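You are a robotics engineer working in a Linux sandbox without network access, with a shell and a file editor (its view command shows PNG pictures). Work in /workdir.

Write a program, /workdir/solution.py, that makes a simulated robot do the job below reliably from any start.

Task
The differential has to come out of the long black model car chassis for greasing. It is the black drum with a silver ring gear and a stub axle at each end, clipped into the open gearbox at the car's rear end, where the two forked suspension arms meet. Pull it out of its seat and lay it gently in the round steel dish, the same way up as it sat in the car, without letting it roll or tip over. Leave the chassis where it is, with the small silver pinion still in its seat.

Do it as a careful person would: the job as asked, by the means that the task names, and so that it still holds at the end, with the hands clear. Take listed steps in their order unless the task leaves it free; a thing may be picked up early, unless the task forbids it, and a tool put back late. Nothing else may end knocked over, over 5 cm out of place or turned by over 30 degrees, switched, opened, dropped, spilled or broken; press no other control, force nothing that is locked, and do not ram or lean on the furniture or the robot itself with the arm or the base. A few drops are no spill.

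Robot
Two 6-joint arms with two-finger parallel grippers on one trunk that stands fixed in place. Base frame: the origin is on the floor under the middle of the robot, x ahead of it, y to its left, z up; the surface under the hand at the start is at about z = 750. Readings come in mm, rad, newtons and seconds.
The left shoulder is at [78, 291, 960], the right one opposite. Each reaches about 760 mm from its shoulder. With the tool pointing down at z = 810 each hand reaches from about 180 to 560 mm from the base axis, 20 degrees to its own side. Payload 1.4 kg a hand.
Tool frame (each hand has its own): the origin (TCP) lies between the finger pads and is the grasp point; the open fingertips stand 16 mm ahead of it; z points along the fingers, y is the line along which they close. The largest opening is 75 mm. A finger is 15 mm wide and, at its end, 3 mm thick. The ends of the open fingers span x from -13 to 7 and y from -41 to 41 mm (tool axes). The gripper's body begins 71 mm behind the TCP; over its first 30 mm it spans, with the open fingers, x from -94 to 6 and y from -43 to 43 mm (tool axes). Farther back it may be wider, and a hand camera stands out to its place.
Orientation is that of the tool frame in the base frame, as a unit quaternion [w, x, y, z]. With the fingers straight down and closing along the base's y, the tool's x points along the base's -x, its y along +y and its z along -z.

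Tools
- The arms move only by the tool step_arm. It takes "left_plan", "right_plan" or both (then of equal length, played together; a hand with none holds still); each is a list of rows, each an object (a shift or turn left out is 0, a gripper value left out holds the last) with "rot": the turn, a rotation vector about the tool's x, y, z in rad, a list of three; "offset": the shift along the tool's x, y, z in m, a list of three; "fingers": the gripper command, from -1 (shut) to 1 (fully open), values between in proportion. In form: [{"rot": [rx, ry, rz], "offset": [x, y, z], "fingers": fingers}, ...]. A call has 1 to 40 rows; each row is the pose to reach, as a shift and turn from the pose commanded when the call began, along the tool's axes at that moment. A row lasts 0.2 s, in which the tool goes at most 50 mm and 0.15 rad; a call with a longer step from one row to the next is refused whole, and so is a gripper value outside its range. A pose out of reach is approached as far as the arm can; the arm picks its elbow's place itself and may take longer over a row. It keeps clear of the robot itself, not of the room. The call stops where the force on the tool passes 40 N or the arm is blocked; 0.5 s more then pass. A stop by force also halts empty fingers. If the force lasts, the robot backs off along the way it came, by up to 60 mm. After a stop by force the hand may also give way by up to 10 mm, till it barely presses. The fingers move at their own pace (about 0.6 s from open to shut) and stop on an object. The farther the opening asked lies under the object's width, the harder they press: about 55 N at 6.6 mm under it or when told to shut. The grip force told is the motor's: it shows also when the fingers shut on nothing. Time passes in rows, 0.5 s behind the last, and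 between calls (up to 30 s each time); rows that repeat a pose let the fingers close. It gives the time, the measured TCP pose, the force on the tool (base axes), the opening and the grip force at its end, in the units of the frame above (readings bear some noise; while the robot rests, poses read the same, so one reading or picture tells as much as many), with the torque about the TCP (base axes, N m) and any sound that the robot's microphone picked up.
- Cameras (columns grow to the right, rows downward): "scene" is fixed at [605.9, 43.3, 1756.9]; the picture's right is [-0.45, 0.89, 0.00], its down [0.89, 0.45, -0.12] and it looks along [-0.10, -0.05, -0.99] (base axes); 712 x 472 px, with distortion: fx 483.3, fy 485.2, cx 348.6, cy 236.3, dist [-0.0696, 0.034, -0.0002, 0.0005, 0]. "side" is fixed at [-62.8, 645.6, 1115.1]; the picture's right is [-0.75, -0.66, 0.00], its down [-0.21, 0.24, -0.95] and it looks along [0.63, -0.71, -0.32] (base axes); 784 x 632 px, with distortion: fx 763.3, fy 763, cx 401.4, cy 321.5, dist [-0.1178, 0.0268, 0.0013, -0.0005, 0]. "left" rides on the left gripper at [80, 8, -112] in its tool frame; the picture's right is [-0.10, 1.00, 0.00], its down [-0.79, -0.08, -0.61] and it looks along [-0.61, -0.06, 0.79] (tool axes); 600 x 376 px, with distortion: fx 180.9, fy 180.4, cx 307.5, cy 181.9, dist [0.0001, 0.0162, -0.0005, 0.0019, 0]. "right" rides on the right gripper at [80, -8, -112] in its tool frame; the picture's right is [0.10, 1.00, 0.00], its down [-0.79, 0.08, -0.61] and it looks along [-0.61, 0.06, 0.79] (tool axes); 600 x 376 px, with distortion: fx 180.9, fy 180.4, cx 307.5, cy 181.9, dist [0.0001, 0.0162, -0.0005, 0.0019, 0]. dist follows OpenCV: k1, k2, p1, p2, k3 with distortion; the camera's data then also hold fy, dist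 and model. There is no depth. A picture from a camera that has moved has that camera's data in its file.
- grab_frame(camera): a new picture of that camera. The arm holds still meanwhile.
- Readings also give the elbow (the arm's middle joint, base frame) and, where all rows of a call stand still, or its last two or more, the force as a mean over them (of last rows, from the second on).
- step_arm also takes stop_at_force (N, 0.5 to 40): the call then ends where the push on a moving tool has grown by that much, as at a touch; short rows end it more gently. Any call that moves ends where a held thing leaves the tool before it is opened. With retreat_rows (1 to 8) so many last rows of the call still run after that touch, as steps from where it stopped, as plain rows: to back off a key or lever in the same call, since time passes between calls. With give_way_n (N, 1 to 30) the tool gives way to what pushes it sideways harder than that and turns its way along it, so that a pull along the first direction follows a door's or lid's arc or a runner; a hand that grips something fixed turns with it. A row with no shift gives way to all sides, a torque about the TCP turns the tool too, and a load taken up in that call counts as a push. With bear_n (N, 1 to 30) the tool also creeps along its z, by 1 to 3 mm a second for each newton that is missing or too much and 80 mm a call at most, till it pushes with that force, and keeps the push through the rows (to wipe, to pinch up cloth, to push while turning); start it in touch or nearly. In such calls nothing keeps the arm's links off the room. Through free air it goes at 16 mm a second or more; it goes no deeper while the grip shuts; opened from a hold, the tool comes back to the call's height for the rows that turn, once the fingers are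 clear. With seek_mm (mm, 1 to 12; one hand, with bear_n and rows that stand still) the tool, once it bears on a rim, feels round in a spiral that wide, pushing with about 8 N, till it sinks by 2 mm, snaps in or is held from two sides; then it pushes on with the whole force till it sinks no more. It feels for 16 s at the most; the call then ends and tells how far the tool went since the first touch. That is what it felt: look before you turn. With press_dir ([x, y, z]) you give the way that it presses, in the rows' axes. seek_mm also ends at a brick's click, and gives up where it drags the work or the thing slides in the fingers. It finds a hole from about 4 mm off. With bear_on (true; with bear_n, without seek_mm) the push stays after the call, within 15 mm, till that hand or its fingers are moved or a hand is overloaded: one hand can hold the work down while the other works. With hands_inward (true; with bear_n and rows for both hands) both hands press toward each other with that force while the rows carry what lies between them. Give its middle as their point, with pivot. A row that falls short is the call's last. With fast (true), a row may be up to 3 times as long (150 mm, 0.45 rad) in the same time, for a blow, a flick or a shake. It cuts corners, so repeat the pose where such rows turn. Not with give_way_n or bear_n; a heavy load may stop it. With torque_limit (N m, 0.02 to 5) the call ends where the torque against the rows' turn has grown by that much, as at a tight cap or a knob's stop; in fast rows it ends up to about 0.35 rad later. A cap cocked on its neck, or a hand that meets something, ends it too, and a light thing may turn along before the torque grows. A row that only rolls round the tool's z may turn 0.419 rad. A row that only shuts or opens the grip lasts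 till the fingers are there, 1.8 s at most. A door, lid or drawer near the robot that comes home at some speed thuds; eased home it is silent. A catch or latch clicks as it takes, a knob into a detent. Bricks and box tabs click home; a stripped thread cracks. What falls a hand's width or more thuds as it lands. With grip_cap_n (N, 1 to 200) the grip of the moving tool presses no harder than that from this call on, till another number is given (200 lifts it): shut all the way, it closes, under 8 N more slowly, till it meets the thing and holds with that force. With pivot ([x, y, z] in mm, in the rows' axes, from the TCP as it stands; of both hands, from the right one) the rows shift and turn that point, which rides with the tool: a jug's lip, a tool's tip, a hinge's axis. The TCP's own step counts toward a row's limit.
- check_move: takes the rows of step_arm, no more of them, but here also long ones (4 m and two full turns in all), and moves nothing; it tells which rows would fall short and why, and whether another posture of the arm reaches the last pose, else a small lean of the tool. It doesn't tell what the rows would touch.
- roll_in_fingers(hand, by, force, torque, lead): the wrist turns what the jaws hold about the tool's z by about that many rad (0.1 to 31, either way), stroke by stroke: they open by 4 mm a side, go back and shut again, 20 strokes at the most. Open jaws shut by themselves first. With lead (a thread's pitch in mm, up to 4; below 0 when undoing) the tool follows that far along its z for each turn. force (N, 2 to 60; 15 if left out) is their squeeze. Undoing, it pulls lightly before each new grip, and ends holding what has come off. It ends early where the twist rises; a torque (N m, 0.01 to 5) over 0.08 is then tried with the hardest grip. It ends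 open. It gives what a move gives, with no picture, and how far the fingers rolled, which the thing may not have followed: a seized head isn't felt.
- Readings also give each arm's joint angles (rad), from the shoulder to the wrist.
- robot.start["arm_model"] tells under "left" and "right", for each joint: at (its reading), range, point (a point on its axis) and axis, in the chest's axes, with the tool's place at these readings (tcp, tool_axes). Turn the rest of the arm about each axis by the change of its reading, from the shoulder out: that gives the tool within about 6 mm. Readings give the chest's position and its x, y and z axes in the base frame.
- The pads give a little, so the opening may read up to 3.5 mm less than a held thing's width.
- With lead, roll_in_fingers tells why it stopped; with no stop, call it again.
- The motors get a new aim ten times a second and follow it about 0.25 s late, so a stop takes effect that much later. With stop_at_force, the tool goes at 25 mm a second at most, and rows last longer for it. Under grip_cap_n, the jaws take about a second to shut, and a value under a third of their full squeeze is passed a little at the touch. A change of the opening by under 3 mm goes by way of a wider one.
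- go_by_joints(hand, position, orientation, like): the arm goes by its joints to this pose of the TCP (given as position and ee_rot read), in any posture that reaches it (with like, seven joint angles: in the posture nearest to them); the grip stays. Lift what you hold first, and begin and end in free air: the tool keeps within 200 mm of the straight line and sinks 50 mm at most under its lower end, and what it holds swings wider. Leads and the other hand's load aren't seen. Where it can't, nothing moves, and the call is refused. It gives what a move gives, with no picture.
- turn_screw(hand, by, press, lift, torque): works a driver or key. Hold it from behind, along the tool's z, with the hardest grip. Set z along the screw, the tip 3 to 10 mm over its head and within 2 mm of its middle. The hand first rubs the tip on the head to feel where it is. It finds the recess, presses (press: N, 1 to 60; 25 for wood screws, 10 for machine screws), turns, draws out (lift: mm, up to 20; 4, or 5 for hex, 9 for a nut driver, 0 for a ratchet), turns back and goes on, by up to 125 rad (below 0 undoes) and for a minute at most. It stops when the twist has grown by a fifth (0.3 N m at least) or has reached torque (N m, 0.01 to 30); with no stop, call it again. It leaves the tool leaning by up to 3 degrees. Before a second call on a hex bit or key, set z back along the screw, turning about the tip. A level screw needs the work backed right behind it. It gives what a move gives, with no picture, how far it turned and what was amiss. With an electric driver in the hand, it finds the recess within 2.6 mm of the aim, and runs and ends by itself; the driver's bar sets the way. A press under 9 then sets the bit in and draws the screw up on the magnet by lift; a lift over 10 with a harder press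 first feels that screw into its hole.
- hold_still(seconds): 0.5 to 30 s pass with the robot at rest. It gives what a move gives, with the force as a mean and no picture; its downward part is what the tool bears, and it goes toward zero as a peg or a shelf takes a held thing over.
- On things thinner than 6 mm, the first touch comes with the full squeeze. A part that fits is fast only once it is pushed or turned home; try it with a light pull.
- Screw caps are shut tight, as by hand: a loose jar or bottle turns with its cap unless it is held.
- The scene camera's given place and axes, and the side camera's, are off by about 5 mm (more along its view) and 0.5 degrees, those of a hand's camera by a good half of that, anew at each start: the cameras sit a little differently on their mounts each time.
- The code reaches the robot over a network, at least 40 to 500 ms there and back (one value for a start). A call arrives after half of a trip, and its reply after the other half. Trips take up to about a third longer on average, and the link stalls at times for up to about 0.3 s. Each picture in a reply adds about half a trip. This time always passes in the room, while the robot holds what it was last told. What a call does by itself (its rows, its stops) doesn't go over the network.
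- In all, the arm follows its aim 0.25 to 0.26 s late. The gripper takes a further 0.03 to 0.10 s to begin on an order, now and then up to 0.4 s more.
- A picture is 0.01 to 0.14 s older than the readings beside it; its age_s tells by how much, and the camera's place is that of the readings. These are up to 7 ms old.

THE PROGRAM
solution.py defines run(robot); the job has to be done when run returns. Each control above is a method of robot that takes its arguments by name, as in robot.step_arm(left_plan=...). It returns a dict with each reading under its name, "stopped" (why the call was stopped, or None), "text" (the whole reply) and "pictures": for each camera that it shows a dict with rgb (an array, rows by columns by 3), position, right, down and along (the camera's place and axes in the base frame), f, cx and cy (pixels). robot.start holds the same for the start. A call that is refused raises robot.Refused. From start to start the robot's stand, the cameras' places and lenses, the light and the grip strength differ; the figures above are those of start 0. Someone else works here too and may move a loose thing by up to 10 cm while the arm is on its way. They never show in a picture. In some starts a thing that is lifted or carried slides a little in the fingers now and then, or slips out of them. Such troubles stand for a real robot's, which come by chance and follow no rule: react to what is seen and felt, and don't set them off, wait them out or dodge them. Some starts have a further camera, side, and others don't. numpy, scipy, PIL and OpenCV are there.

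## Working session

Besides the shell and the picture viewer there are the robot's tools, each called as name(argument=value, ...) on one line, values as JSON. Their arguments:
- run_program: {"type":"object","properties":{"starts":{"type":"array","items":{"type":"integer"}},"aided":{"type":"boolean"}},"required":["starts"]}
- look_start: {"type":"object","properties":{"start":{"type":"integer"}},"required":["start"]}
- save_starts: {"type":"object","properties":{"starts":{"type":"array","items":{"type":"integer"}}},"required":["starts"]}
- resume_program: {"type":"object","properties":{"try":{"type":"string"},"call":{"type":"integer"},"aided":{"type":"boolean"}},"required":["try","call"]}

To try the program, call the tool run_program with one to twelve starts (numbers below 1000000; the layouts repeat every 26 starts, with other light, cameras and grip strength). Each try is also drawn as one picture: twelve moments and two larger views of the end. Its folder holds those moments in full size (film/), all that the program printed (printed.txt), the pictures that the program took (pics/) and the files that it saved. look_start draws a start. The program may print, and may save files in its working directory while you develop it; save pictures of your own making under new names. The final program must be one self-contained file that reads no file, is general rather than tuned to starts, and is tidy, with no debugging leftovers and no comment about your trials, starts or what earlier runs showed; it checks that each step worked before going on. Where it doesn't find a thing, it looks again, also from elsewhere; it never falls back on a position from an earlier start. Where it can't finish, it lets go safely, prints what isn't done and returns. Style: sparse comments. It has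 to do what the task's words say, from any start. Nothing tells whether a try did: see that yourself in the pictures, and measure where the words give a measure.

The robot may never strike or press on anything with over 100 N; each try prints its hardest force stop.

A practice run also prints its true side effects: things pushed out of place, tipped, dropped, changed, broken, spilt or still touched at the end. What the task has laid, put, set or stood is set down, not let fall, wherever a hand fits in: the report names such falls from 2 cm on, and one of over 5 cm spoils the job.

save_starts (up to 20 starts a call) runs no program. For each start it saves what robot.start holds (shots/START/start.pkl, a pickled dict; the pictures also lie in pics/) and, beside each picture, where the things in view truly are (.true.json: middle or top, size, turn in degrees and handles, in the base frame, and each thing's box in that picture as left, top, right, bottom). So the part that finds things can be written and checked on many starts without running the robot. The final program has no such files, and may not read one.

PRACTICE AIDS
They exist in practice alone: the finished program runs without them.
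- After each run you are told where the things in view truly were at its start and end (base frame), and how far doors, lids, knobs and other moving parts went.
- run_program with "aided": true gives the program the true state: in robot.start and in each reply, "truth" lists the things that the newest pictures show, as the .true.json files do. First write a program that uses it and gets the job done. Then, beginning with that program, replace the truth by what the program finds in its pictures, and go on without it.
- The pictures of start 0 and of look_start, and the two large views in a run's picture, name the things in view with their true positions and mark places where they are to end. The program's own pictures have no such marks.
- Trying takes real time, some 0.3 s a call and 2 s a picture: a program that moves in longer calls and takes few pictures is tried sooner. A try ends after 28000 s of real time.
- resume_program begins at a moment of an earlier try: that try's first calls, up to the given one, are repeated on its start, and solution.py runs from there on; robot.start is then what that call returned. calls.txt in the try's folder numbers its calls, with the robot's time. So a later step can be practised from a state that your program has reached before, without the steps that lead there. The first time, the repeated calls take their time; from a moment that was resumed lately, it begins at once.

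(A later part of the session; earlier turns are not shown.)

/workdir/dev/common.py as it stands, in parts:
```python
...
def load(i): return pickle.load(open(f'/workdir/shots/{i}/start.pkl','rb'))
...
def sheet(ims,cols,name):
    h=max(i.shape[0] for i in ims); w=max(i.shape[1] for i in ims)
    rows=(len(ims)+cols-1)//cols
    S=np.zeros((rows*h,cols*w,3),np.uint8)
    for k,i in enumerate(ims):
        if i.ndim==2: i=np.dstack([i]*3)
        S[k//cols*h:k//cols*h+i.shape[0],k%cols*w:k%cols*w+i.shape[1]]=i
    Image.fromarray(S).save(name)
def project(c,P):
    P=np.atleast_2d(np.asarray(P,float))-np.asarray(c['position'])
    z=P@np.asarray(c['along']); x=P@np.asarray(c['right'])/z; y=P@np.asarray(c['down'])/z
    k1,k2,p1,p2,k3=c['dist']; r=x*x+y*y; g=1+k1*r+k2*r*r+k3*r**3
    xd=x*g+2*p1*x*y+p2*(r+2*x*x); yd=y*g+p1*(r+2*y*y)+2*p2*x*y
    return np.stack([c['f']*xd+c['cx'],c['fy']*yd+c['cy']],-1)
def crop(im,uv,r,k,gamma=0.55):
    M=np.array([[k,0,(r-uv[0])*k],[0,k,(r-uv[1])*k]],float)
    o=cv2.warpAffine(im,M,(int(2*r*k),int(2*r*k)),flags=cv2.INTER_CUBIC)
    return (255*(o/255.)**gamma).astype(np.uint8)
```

View /workdir/dev/a.png

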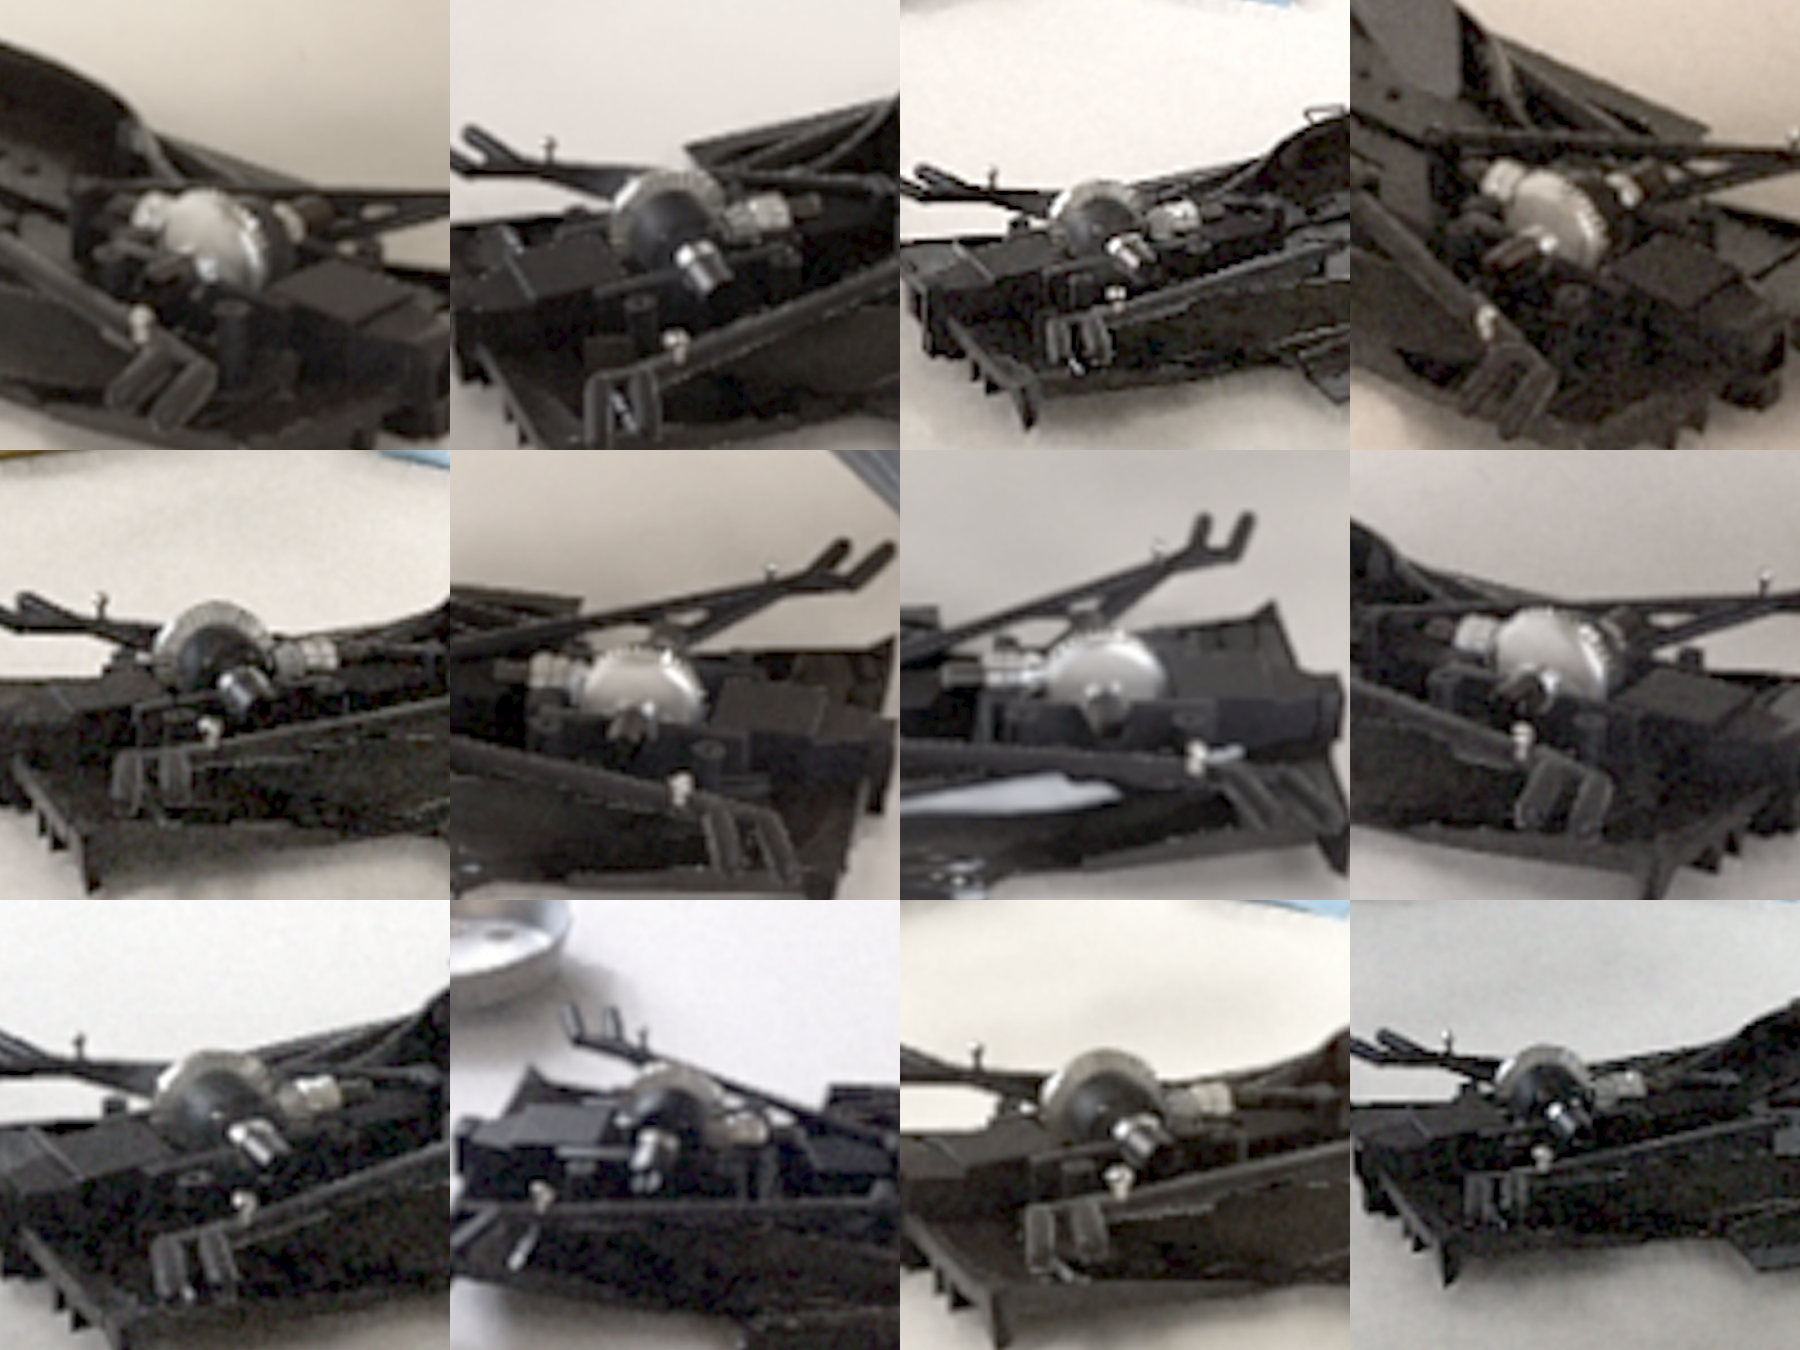

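```bash
cd /workdir; cat > dev/explore_base.py <<'E'
import numpy as np, pickle, cv2
from scipy.spatial.transform import Rotation as Rot
DOWN=np.array([[-1.,0,0],[0,1,0],[0,0,-1]])
def qm(q): return Rot.from_quat([q[1],q[2],q[3],q[0]]).as_matrix()
def R(ax,deg): return Rot.from_euler(ax,deg,degrees=True).as_matrix()
LOG=[]
class Arm:
    def __init__(s,robot,side):
        s.r=robot; s.side=side; s.last=robot.start
        s.p=np.array(robot.start[side+'_position'],float); s.R=qm(robot.start[side+'_ee_rot'])
    def read(s): return np.array(s.last[s.side+'_position']),qm(s.last[s.side+'_ee_rot'])
    def go(s,p,Rm=None,step=30,fingers=None,hold=1,**kw):
        Rm=s.R if Rm is None else Rm
        d=s.R.T@(np.array(p,float)-s.p); rv=Rot.from_matrix(s.R.T@Rm).as_rotvec()
        n=int(max(1,np.ceil(np.linalg.norm(d)/step),np.ceil(np.linalg.norm(rv)/0.12)))
        n=min(n,40-hold)
        rows=[dict(offset=(d*min(1,(i+1)/n)/1000).tolist(),rot=(rv*min(1,(i+1)/n)).tolist()) for i in range(n+hold)]
        if fingers is not None:
            for r in rows: r['fingers']=fingers
        s.last=s.r.step_arm(**{s.side+'_plan':rows},**kw)
        s.p=np.array(p,float); s.R=Rm
        pp,RR=s.read()
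        L=s.last
        print(s.side,'cmd',np.round(s.p,1),'err',np.round(pp-s.p,1),'rot',np.round(np.degrees(Rot.from_matrix(RR@s.R.T).as_rotvec()),1),'F',L[s.side+'_ft_force'],'gap',L[s.side+'_finger_gap'],L[s.side+'_grip_force'],L['stopped'],list(L.get('pictures',{})))
        return s.last
def snap(robot,cam,tag,arm=None):
    r=robot.grab_frame(camera=cam)
    LOG.append(dict(tag=tag,cam=cam,reply=r,arm=None if arm is None else arm.last))
    pickle.dump(LOG,open('log.pkl','wb'))
    return r
def T(st,name): return [t for t in st['truth'] if t['name']==name][0] 
E
cat dev/explore_base.py > solution.py; cat >> solution.py <<'E'
def run(robot):
    print(robot.start.keys()); print(type(robot.start['truth']))
    print([m for m in dir(robot) if not m.startswith('_')])
    D=np.array(T(robot.start,'differential')['centre'])
    L=Arm(robot,'left'); Rr=Arm(robot,'right')
    Rr.go([300,-250,960],DOWN)
    print(Rr.last['text'])
    L.go(D+[0,0,120],DOWN); r=snap(robot,'left','h120',L); print(r['text']); print(r.keys())
    L.go(D+[0,0,70],DOWN); snap(robot,'left','h70',L)
    L.go(D+[0,0,45],DOWN); snap(robot,'left','h45',L); snap(robot,'side','h45',L)
    L.go(D+[60,0,50],DOWN); snap(robot,'left','fwd',L)
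    L.go(D+[60,0,50],R('y',-30)@DOWN); snap(robot,'left','fwdtilt',L); snap(robot,'side','fwdtilt',L)
    L.go(D+[0,0,70],DOWN)
    L.go(D+[0,0,50],R('z',-60)@DOWN); snap(robot,'left','yaw-60',L)
    L.go(D+[0,0,50],R('z',-90)@DOWN); snap(robot,'left','yaw-90',L)
    L.go(D+[0,0,50],R('z',45)@DOWN); snap(robot,'left','yaw45',L)
    L.go(D+[0,0,120],DOWN,fingers=-1,hold=4); snap(robot,'left','shut',L)
    L.go(D+[0,0,120],DOWN,fingers=0,hold=4); snap(robot,'left','half',L)
E
```

```text
(no output)
```

run_program(starts=[0], aided=true)

```text
start 0: the program ran to its end; ended at 36 s after 24 calls; force stops 0; side effects: none; picture: runs/002_start0/film.png
truly, at the start (base frame, mm): model car chassis middle [642.0, 70.0, 766.0], turned -90.0 degrees; steel parts dish middle [330.0, 250.0, 760.0], turned -90.0 degrees; right suspension arm middle [452.0, 22.0, 779.0], turned to -0.0 degrees (shut 0.0, open 22.0); steel washer middle [327.0, 276.0, 755.0], turned -50.0 degrees; steel washer middle [348.0, 272.0, 755.0], turned -90.0 degrees; differential middle [456.0, 72.0, 782.0], turned -90.0 degrees; crown gear middle [456.0, 75.0, 782.0], turned to -0.0 degrees (shut 0.0, open 360.0); left suspension arm middle [453.0, 117.0, 777.0], turned to -0.0 degrees (shut 0.0, open 22.0); pinion shaft middle [481.0, 71.0, 782.0], turned to -0.0 degrees (shut 0.0, open 360.0); pinion in its bearings middle [482.0, 71.0, 782.0], turned -90.0 degrees; drive shaft middle [528.0, -290.0, 753.0], turned -94.0 degrees; drive shaft middle [550.0, -290.0, 753.0], turned -84.0 degrees; hub carrier middle [468.0, -364.0, 766.0], turned -70.0 degrees; 2 mm black hex key middle [600.0, 175.0, 751.0], turned -102.0 degrees; small screwdriver middle [535.0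, 414.0, 758.0], turned 7.0 degrees; hub carrier middle [467.0, -411.0, 766.0], turned -120.0 degrees
truly, at the end (base frame, mm): model car chassis middle [642.0, 70.0, 766.0], turned -90.0 degrees; steel parts dish middle [330.0, 250.0, 760.0], turned -90.0 degrees; crown gear middle [456.0, 75.0, 782.0], turned to -0.0 degrees (shut 0.0, open 360.0); differential middle [456.0, 72.0, 782.0], turned -90.0 degrees; pinion shaft middle [481.0, 71.0, 782.0], turned to -0.0 degrees (shut 0.0, open 360.0); pinion in its bearings middle [482.0, 71.0, 782.0], turned -90.0 degrees; left suspension arm middle [453.0, 117.0, 777.0], turned to -0.0 degrees (shut 0.0, open 22.0); right suspension arm middle [452.0, 22.0, 779.0], turned to -0.0 degrees (shut 0.0, open 22.0); 2 mm black hex key middle [600.0, 175.0, 751.0], turned -102.0 degrees; steel washer middle [348.0, 272.0, 755.0], turned -90.0 degrees; steel washer middle [327.0, 276.0, 755.0], turned -50.0 degrees; wheel nut middle [465.0, -365.0, 780.0], turned -70.0 degrees; hub carrier middle [468.0, -364.0, 766.0], turned -70.0 degrees; wheel nut middle [465.0, -410.0, 780.0], turned -120.0 degrees; hub carrier middle [467.0, -411.0, 766.0], turned -120.0 degrees; drive shaft middle [528.0, -290.0, 753.0], turned -94.0 degrees
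truly, parts that move: right suspension arm turns from 0 (shut) to 22 (open) degrees: -0 at the start, -0 to -0 on the way, -0 at the end; crown gear turns from 0 (shut) to 360 (open) degrees: -0 at the start, -0 to -0 on the way, -0 at the end; left suspension arm turns from 0 (shut) to 22 (open) degrees: -0 at the start, -0 to -0 on the way, -0 at the end; pinion shaft turns from 0 (shut) to 360 (open) degrees: -0 at the start, -0 to -0 on the way, -0 at the end; shock absorber rod slides from 0 (shut) to 11 (open) mm: -0 at the start, -0 to -0 on the way, -0 at the end
rce', 'left_ft_torque', 'left_finger_gap', 'left_grip_force', 'left_joint angles', 'left_elbow', 'right_position', 'right_ee_rot', 'right_ft_force', 'right_ft_torque', 'right_finger_gap', 'right_grip_force', 'right_joint angles', 'right_elbow', 'chest position', 'chest axes', 'truth', 'pictures', 'arm_model'])
<class 'list'>
['Refused', 'start']
right cmd [ 300. -250.  960.] err [ 2.9  1.2 -1.8] rot [ 0.   0.  -0.2] F [2.0, 1.1, 0.1] gap 74.9 0.0 None []
clock: 2.1
left_position: [291.1, 161.8, 976.4]
left_ee_rot: [-0.001, 0.001, 1.0, -0.004]
left_ft_force: [0.0, -0.6, -0.3]
left_ft_torque: [-0.05, 0.01, 0.02]
left_finger_gap: 74.9
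left_grip_force: 0.0
left_joint angles: [0.461, 0.133, 0.0, 1.698, 1.307, 1.562, 0.459]
left_elbow: [109.1, 276.0, 1222.3]
right_position: [302.9, -248.8, 958.2]
right_ee_rot: [0.0, 0.002, 1.0, 0.0]
right_ft_force: [2.0, 1.1, 0.1]
right_ft_torque: [0.02, -0.04, -0.03]
right_finger_gap: 74.9
right_grip_force: 0.0
right_joint angles: [0.176, 0.077, 0.0, 1.831, 1.234, 1.571, 0.18]
right_elbow: [100.0, -292.9, 1223.0]
right joints allow a turn about the tool's z of: [1.92, -2.269]
chest position: [-0.1, -0.1, 960.0]
chest axes: [[1.0, 0.0, 0.0], [0.0, 1.0, 0.0], [0.0, 0.0, 1.0]]
left cmd [456.  72. 902.] err [ 7.  -1.8  2.3] rot [-1.1 -1.7  0. ] F [-12.8, 7.7, -3.2] gap 74.9 0.1 None []
taken
dict_keys(['stopped', 'text', 'taken', 'truth', 'pictures'])
left cmd [456.  72. 852.] err [-1.1  1.7 -6.2] rot [0.2 0.9 0.1] F [8.1, -3.5, 0.7] gap 74.9 0.1 None []
left cmd [456.  72. 827.] err [-1.1  0.6 -2.6] rot [0.  0.6 0.1] F [5.4, -2.5, -0.6] gap 74.9 0.0 None []
left cmd [516.  72. 832.] err [-18.4  -7.3  -2.4] rot [-1.5 -2.5  0.2] F [-4.1, 1.4, 0.9] gap 74.9 0.1 None []
left cmd [516.  72. 832.] err [-25.7  -0.4  -5.7] rot [-0.3  0.5  0.3] F [5.9, -4.0, -0.2] gap 74.9 0.0 None []
left cmd [456.  72. 852.] err [-26.9   0.7   1.7] rot [ 0.2 -0.8 -0.3] F [-1.0, 0.8, 0.4] gap 74.9 0.0 None []
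left cmd [456.  72. 832.] err [-24.7   0.7  -2.1] rot [ 0.1 -0.2  0.4] F [2.1, -1.9, 1.1] gap 74.9 0.1 None []
left cmd [456.  72. 832.] err [-27.4   1.2  -8.1] rot [0.4 0.6 0.5] F [2.8, -2.0, -0.7] gap 74.9 0.1 None []
left cmd [456.  72. 832.] err [-28.6  -0.6  -7.8] rot [ 0.3  0.7 -0.7] F [3.0, -2.5, -1.7] gap 74.9 0.0 None []
left cmd [456.  72. 902.] err [-25.6   0.2  -0.6] rot [-0.3 -0.5  0.6] F [-6.1, 3.4, -1.5] gap 0.0 36.7 None []
left cmd [456.  72. 902.] err [-25.9   0.5  -0.8] rot [-0.2 -0.3  0.5] F [-5.9, 3.9, -0.7] gap 37.8 0.1 None []
```

```bash
cd /workdir; ls runs/002_start0 runs/002_start0/*/; cat runs/002_start0/calls.txt | cut -c1-200 | head -30; cd dev; cat >> common.py <<'E'
def runlog(name): return pickle.load(open(glob.glob(f'/workdir/runs/{name}*/**/log.pkl',recursive=True)[0],'rb'))
E
python3 -c "
from common import *
L=runlog('002')
ims=[]
for e in L:
    p=e['reply']['pictures'][e['cam']]
    if e['cam']=='left':
        im=(255*(p['rgb']/255.)**0.6).astype(np.uint8)
        cv2.putText(im,e['tag'],(5,20),0,0.7,(255,0,0),2)
        uv=project(p,[456,72,782])[0]; cv2.circle(im,tuple(int(v) for v in uv),2,(255,0,0),-1)
        ims.append(im)
sheet(ims,3,'a.png')
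"
```

```text
runs/002_start0:
calls.txt
film
film.png
log.pkl
pics
printed.txt
solution.py

runs/002_start0/film/:
00_0s.png
01_5s.png
02_5s.png
03_11s.png
04_17s.png
05_17s.png
06_23s.png
07_23s.png
08_29s.png
09_35s.png
10_35s.png
11_36s.png

runs/002_start0/pics/:
000_left.json
000_left.png
000_right.json
000_right.png
000_scene.json
000_scene.png
000_side.json
000_side.png
003_left.json
003_left.png
006_left.json
006_left.png
008_left.json
008_left.png
009_side.json
009_side.png
012_left.json
012_left.png
014_left.json
014_left.png
015_side.json
015_side.png
019_left.json
019_left.png
022_left.json
022_left.png
025_left.json
025_left.png
027_left.json
027_left.png
030_left.json
030_left.png
1 2.1 s step_arm
2 4.7 s step_arm
3 5.1 s grab_frame
4 6.8 s step_arm
5 7.2 s grab_frame
6 8.7 s step_arm
7 9.1 s grab_frame
8 9.7 s grab_frame
9 11.2 s step_arm
10 11.6 s grab_frame
11 13.9 s step_arm
12 14.4 s grab_frame
13 15.0 s grab_frame
14 17.3 s step_arm
15 20.1 s step_arm
16 20.5 s grab_frame
17 22.9 s step_arm
18 23.3 s grab_frame
19 28.5 s step_arm
20 29.0 s grab_frame
21 32.3 s step_arm
22 32.7 s grab_frame
23 35.0 s step_arm
24 35.4 s grab_frame
```

View /workdir/dev/a.png

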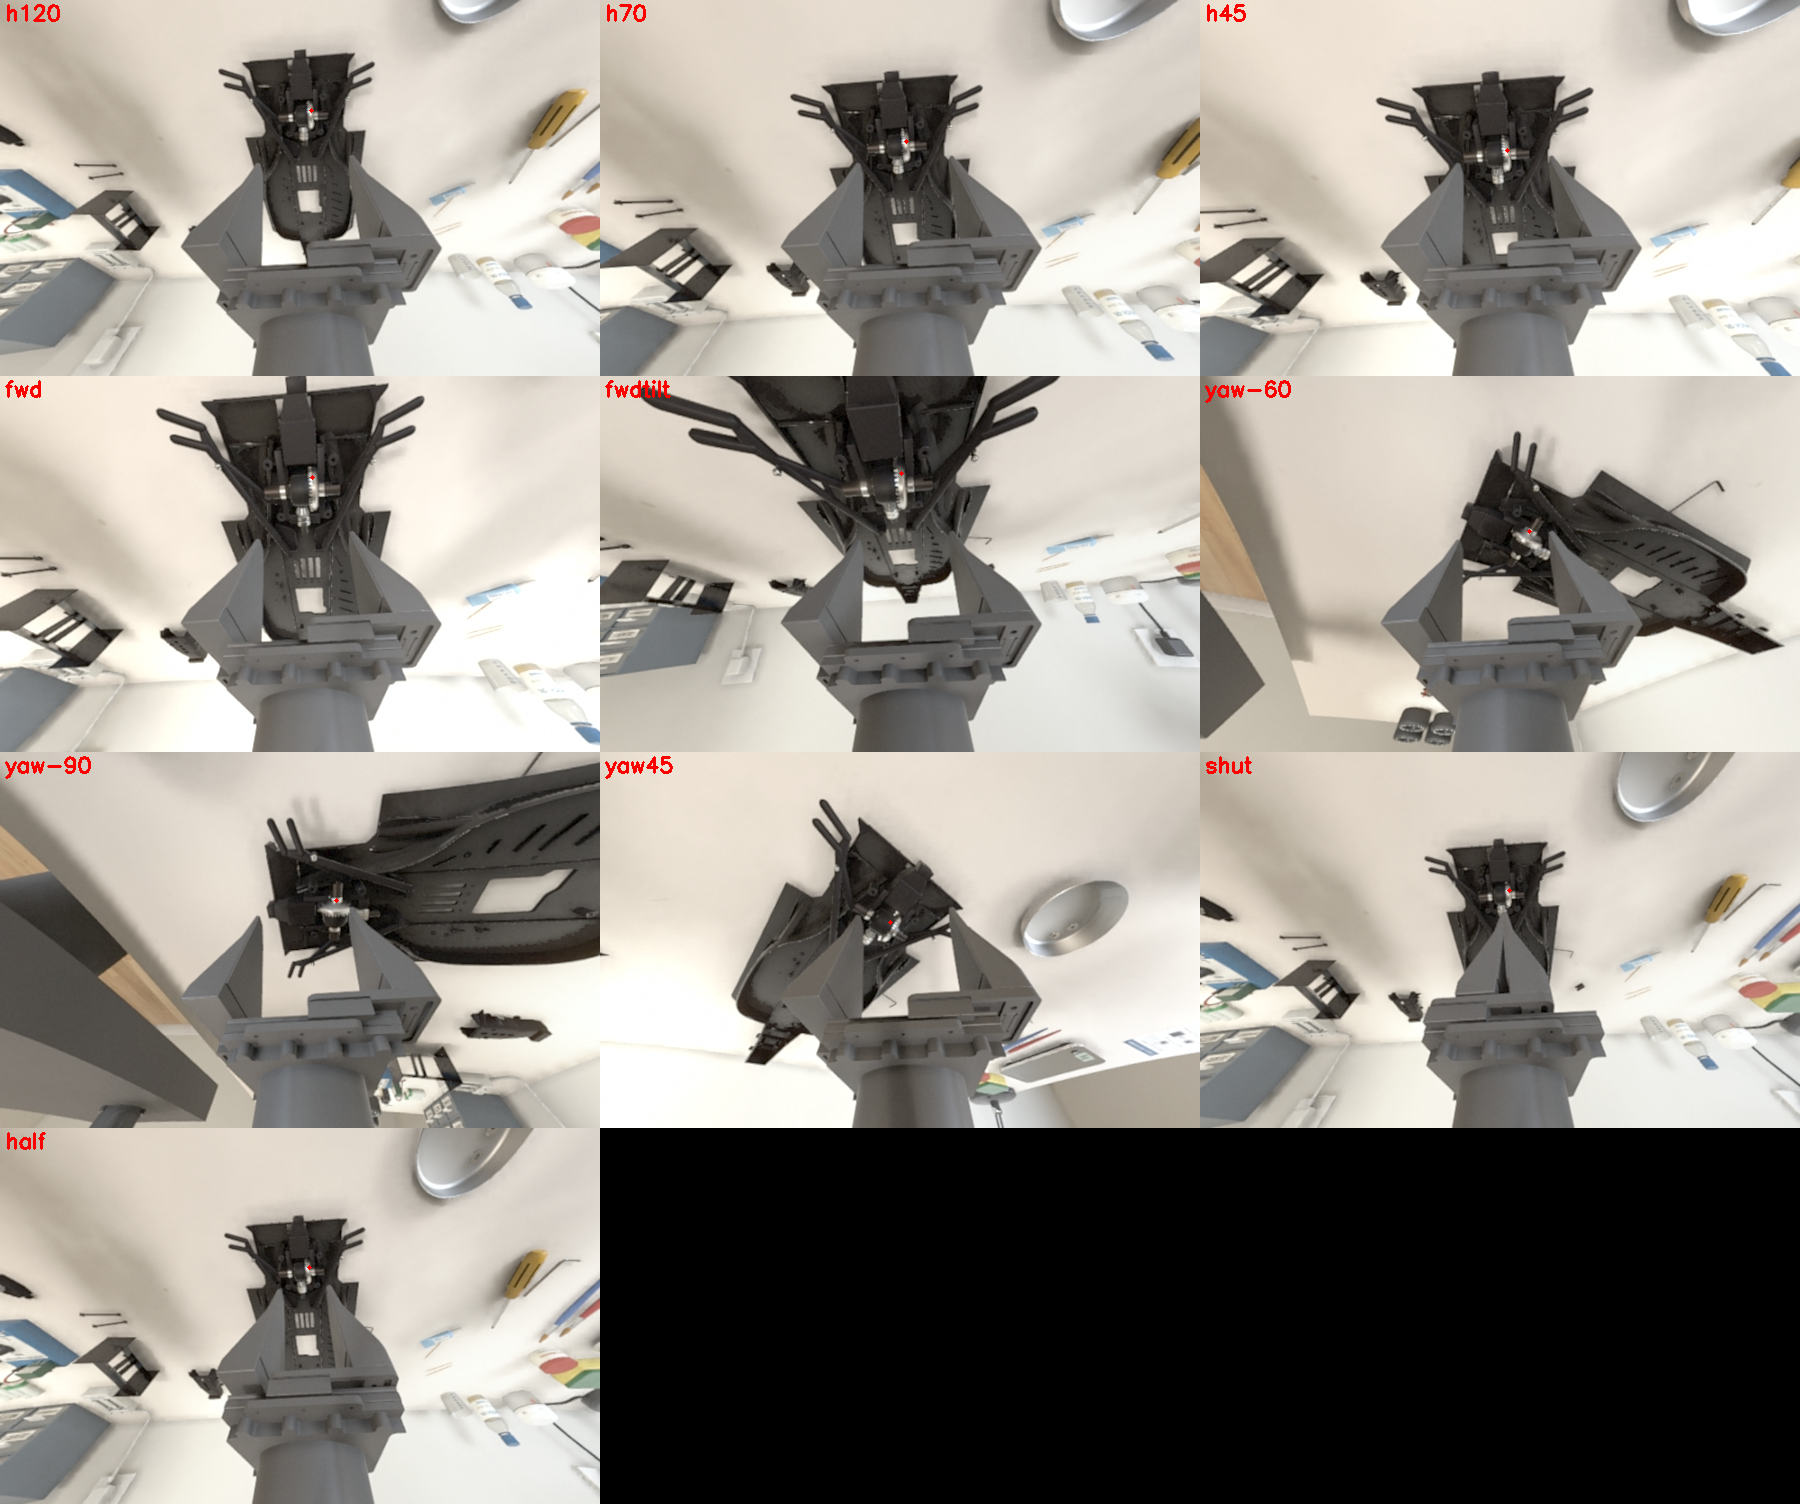

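```bash
cd /workdir/dev; python3 -c "
from common import *
L=runlog('002')
ims=[]
for e in L:
    p=e['reply']['pictures'][e['cam']]
    if e['tag'] in ('fwd','fwdtilt','yaw-90','yaw-60') and e['cam']=='left':
        uv=project(p,[456,72,782])[0]+[-5,10]
        ims.append(crop(p['rgb'],uv,55,8,0.5))
sheet(ims,2,'a.png')
for e in L:
    if e['tag']=='h45' and e['cam']=='left': print([ (t['name'],t['box']) for t in e['reply']['truth'] if 'box' in t], e['reply']['truth'][0])
"; cat ../shots/0/pics/000_left.true.json | head -c 1500
```

```text
[] {'name': 'model car chassis', 'centre': [642.0, 70.0, 766.0], 'size': [185.0, 508.0, 32.0], 'yaw': -90.0, 'tilt': 0, 'foot_top_z': [750.0, 782.0]}
{"time_s": 0.0, "things": [{"name": "model car chassis", "centre": [642.0, 70.0, 766.0], "size": [185.0, 508.0, 32.0], "yaw": -90.0, "tilt": 0, "foot_top_z": [750.0, 782.0], "box": [233, 159, 315, 265]}, {"name": "steel parts dish", "centre": [330.0, 250.0, 760.0], "size": [104.0, 101.0, 21.0], "yaw": -90.0, "tilt": 0, "foot_top_z": [750.0, 771.0], "box": [326, 97, 384, 154]}, {"name": "right suspension arm", "centre": [452.0, 22.0, 779.0], "handles": [[408.0, -13.0, 786.0]], "moves": "turns", "axis": [-1.0, -0.04, -0.02], "pivot": [468.0, 49.0, 769.0], "now": -0.0, "shut_open": [0.0, 22.0], "box": [220, 173, 269, 214]}, {"name": "steel washer", "centre": [327.0, 276.0, 755.0], "size": [11.0, 13.0, 1.0], "yaw": -50.0, "tilt": 0, "foot_top_z": [754.0, 755.0], "box": [364, 120, 370, 126]}, {"name": "steel washer", "centre": [348.0, 272.0, 755.0], "size": [11.0, 13.0, 1.0], "yaw": -90.0, "tilt": 0, "foot_top_z": [754.0, 755.0], "box": [360, 131, 366, 137]}, {"name": "differential", "centre": [456.0, 72.0, 782.0], "size": [36.0, 12.0, 12.0], "yaw": -90.0, "tilt": 0, "foot_top_z": [776.0, 788.0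]}, {"name": "crown gear", "centre": [456.0, 75.0, 782.0], "handles": [[456.0, 72.0, 794.0]], "moves": "turns", "axis": [0.0, -1.0, 0.0], "pivot": [456.0, 72.0, 782.0], "now": -0.0, "shut_open": [0.0, 360.0], "box": [263, 184, 283, 199]}, {"name": "left suspension arm", "centre": [453.0, 117.0, 777.0], "handles": [[414.0, 150.0, 782.0]], "moves": "turns", "axis": [1.0, -0.09, 0.03], "pivot":
```

View /workdir/dev/a.png

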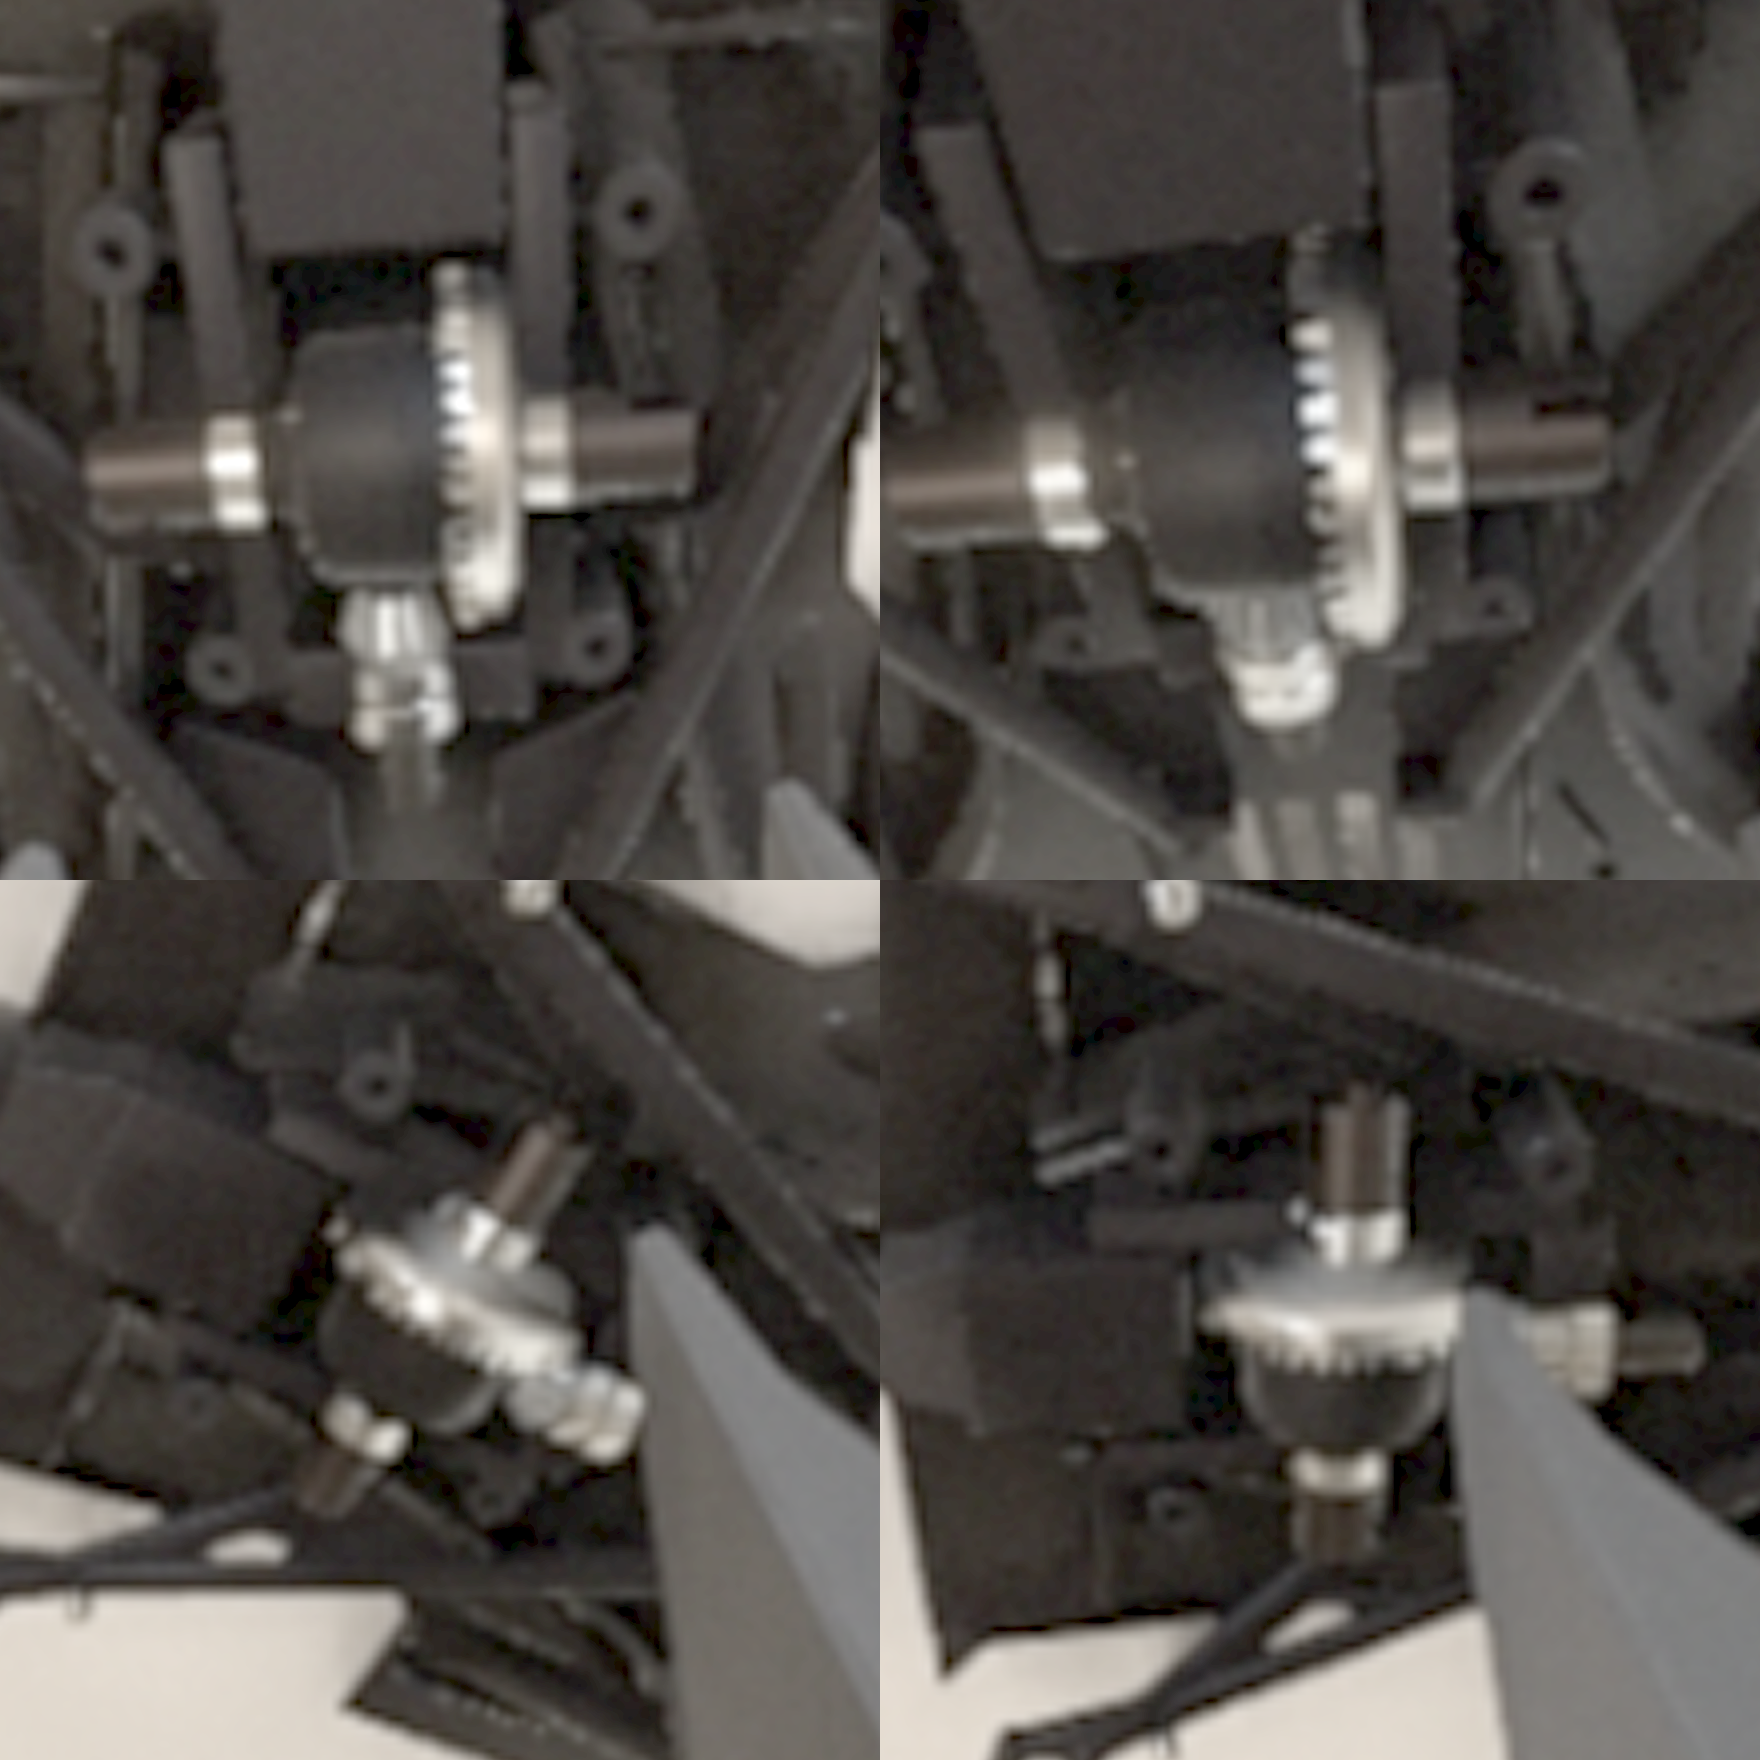

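View /workdir/runs/002_start0/film.png

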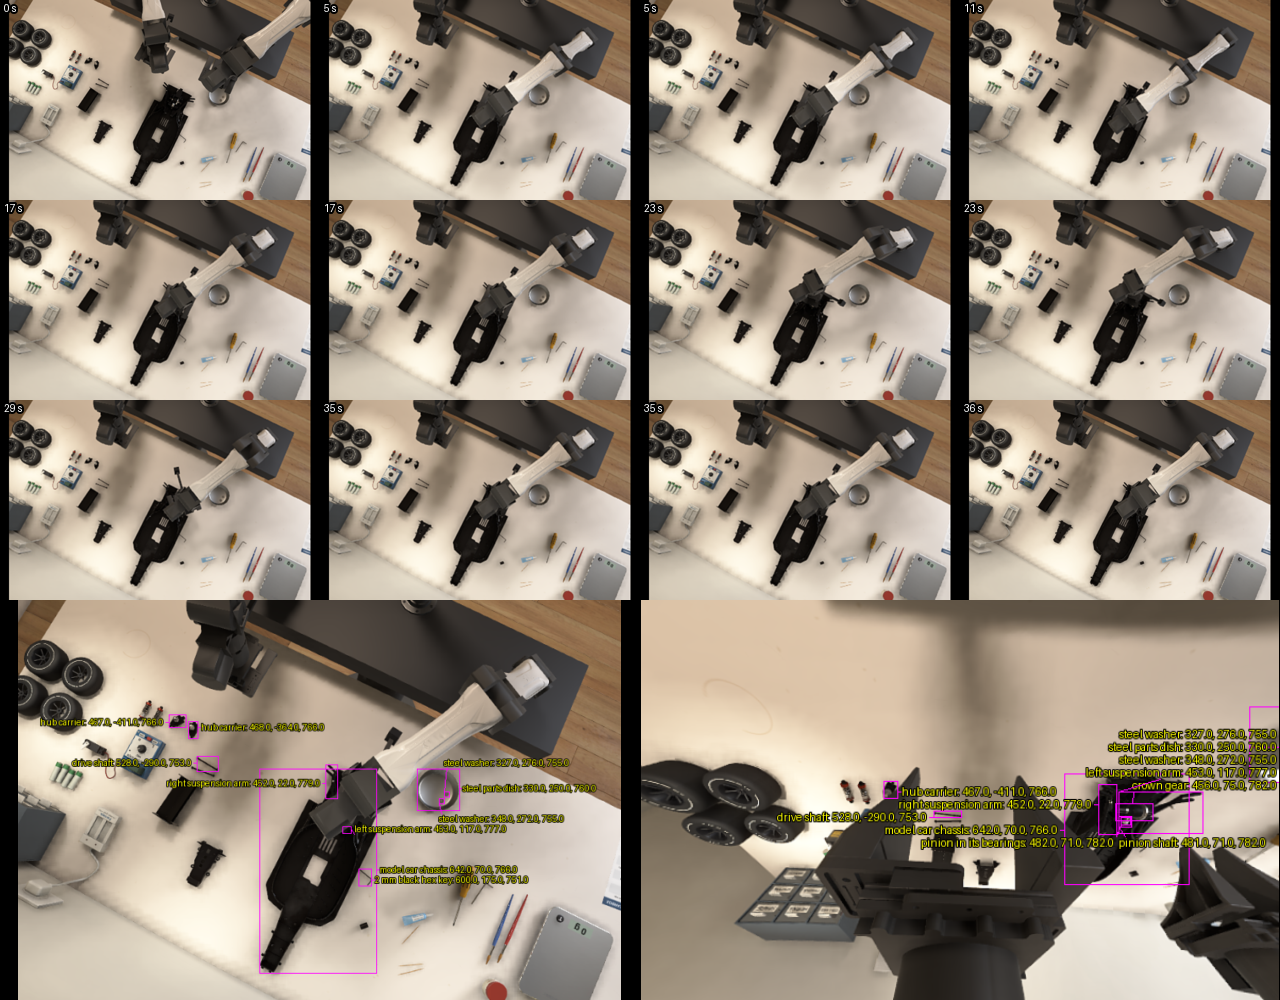

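```bash
cd /workdir/dev; cat >> common.py <<'E'
def zoom(im,x0,y0,x1,y1,k,gamma=0.6,grid=20):
    M=np.array([[k,0,-x0*k],[0,k,-y0*k]],float)
    o=cv2.warpAffine(im,M,(int((x1-x0)*k),int((y1-y0)*k)),flags=cv2.INTER_CUBIC)
    o=(255*(o/255.)**gamma).astype(np.uint8)
    if grid:
        for x in range(-(-x0//grid)*grid,x1,grid):
            cv2.line(o,(int((x-x0)*k),0),(int((x-x0)*k),8),(255,0,0),1); cv2.putText(o,str(x),(int((x-x0)*k)+2,20),0,0.4,(255,0,0),1)
        for y in range(-(-y0//grid)*grid,y1,grid):
            cv2.line(o,(0,int((y-y0)*k)),(8,int((y-y0)*k)),(255,0,0),1); cv2.putText(o,str(y),(10,int((y-y0)*k)+4),0,0.4,(255,0,0),1)
    return o
E
python3 -c "
from common import *
L=runlog('002')
V={e['tag']:e['reply']['pictures']['left'] for e in L if e['cam']=='left'}
Image.fromarray(zoom(V['h45']['rgb'],160,40,460,280,5)).save('a.png')
Image.fromarray(zoom(V['fwd']['rgb'],140,0,440,240,5)).save('b.png')
Image.fromarray(zoom(V['yaw-90']['rgb'],240,0,600,240,5)).save('c.png')
"
```

```text
(no output)
```

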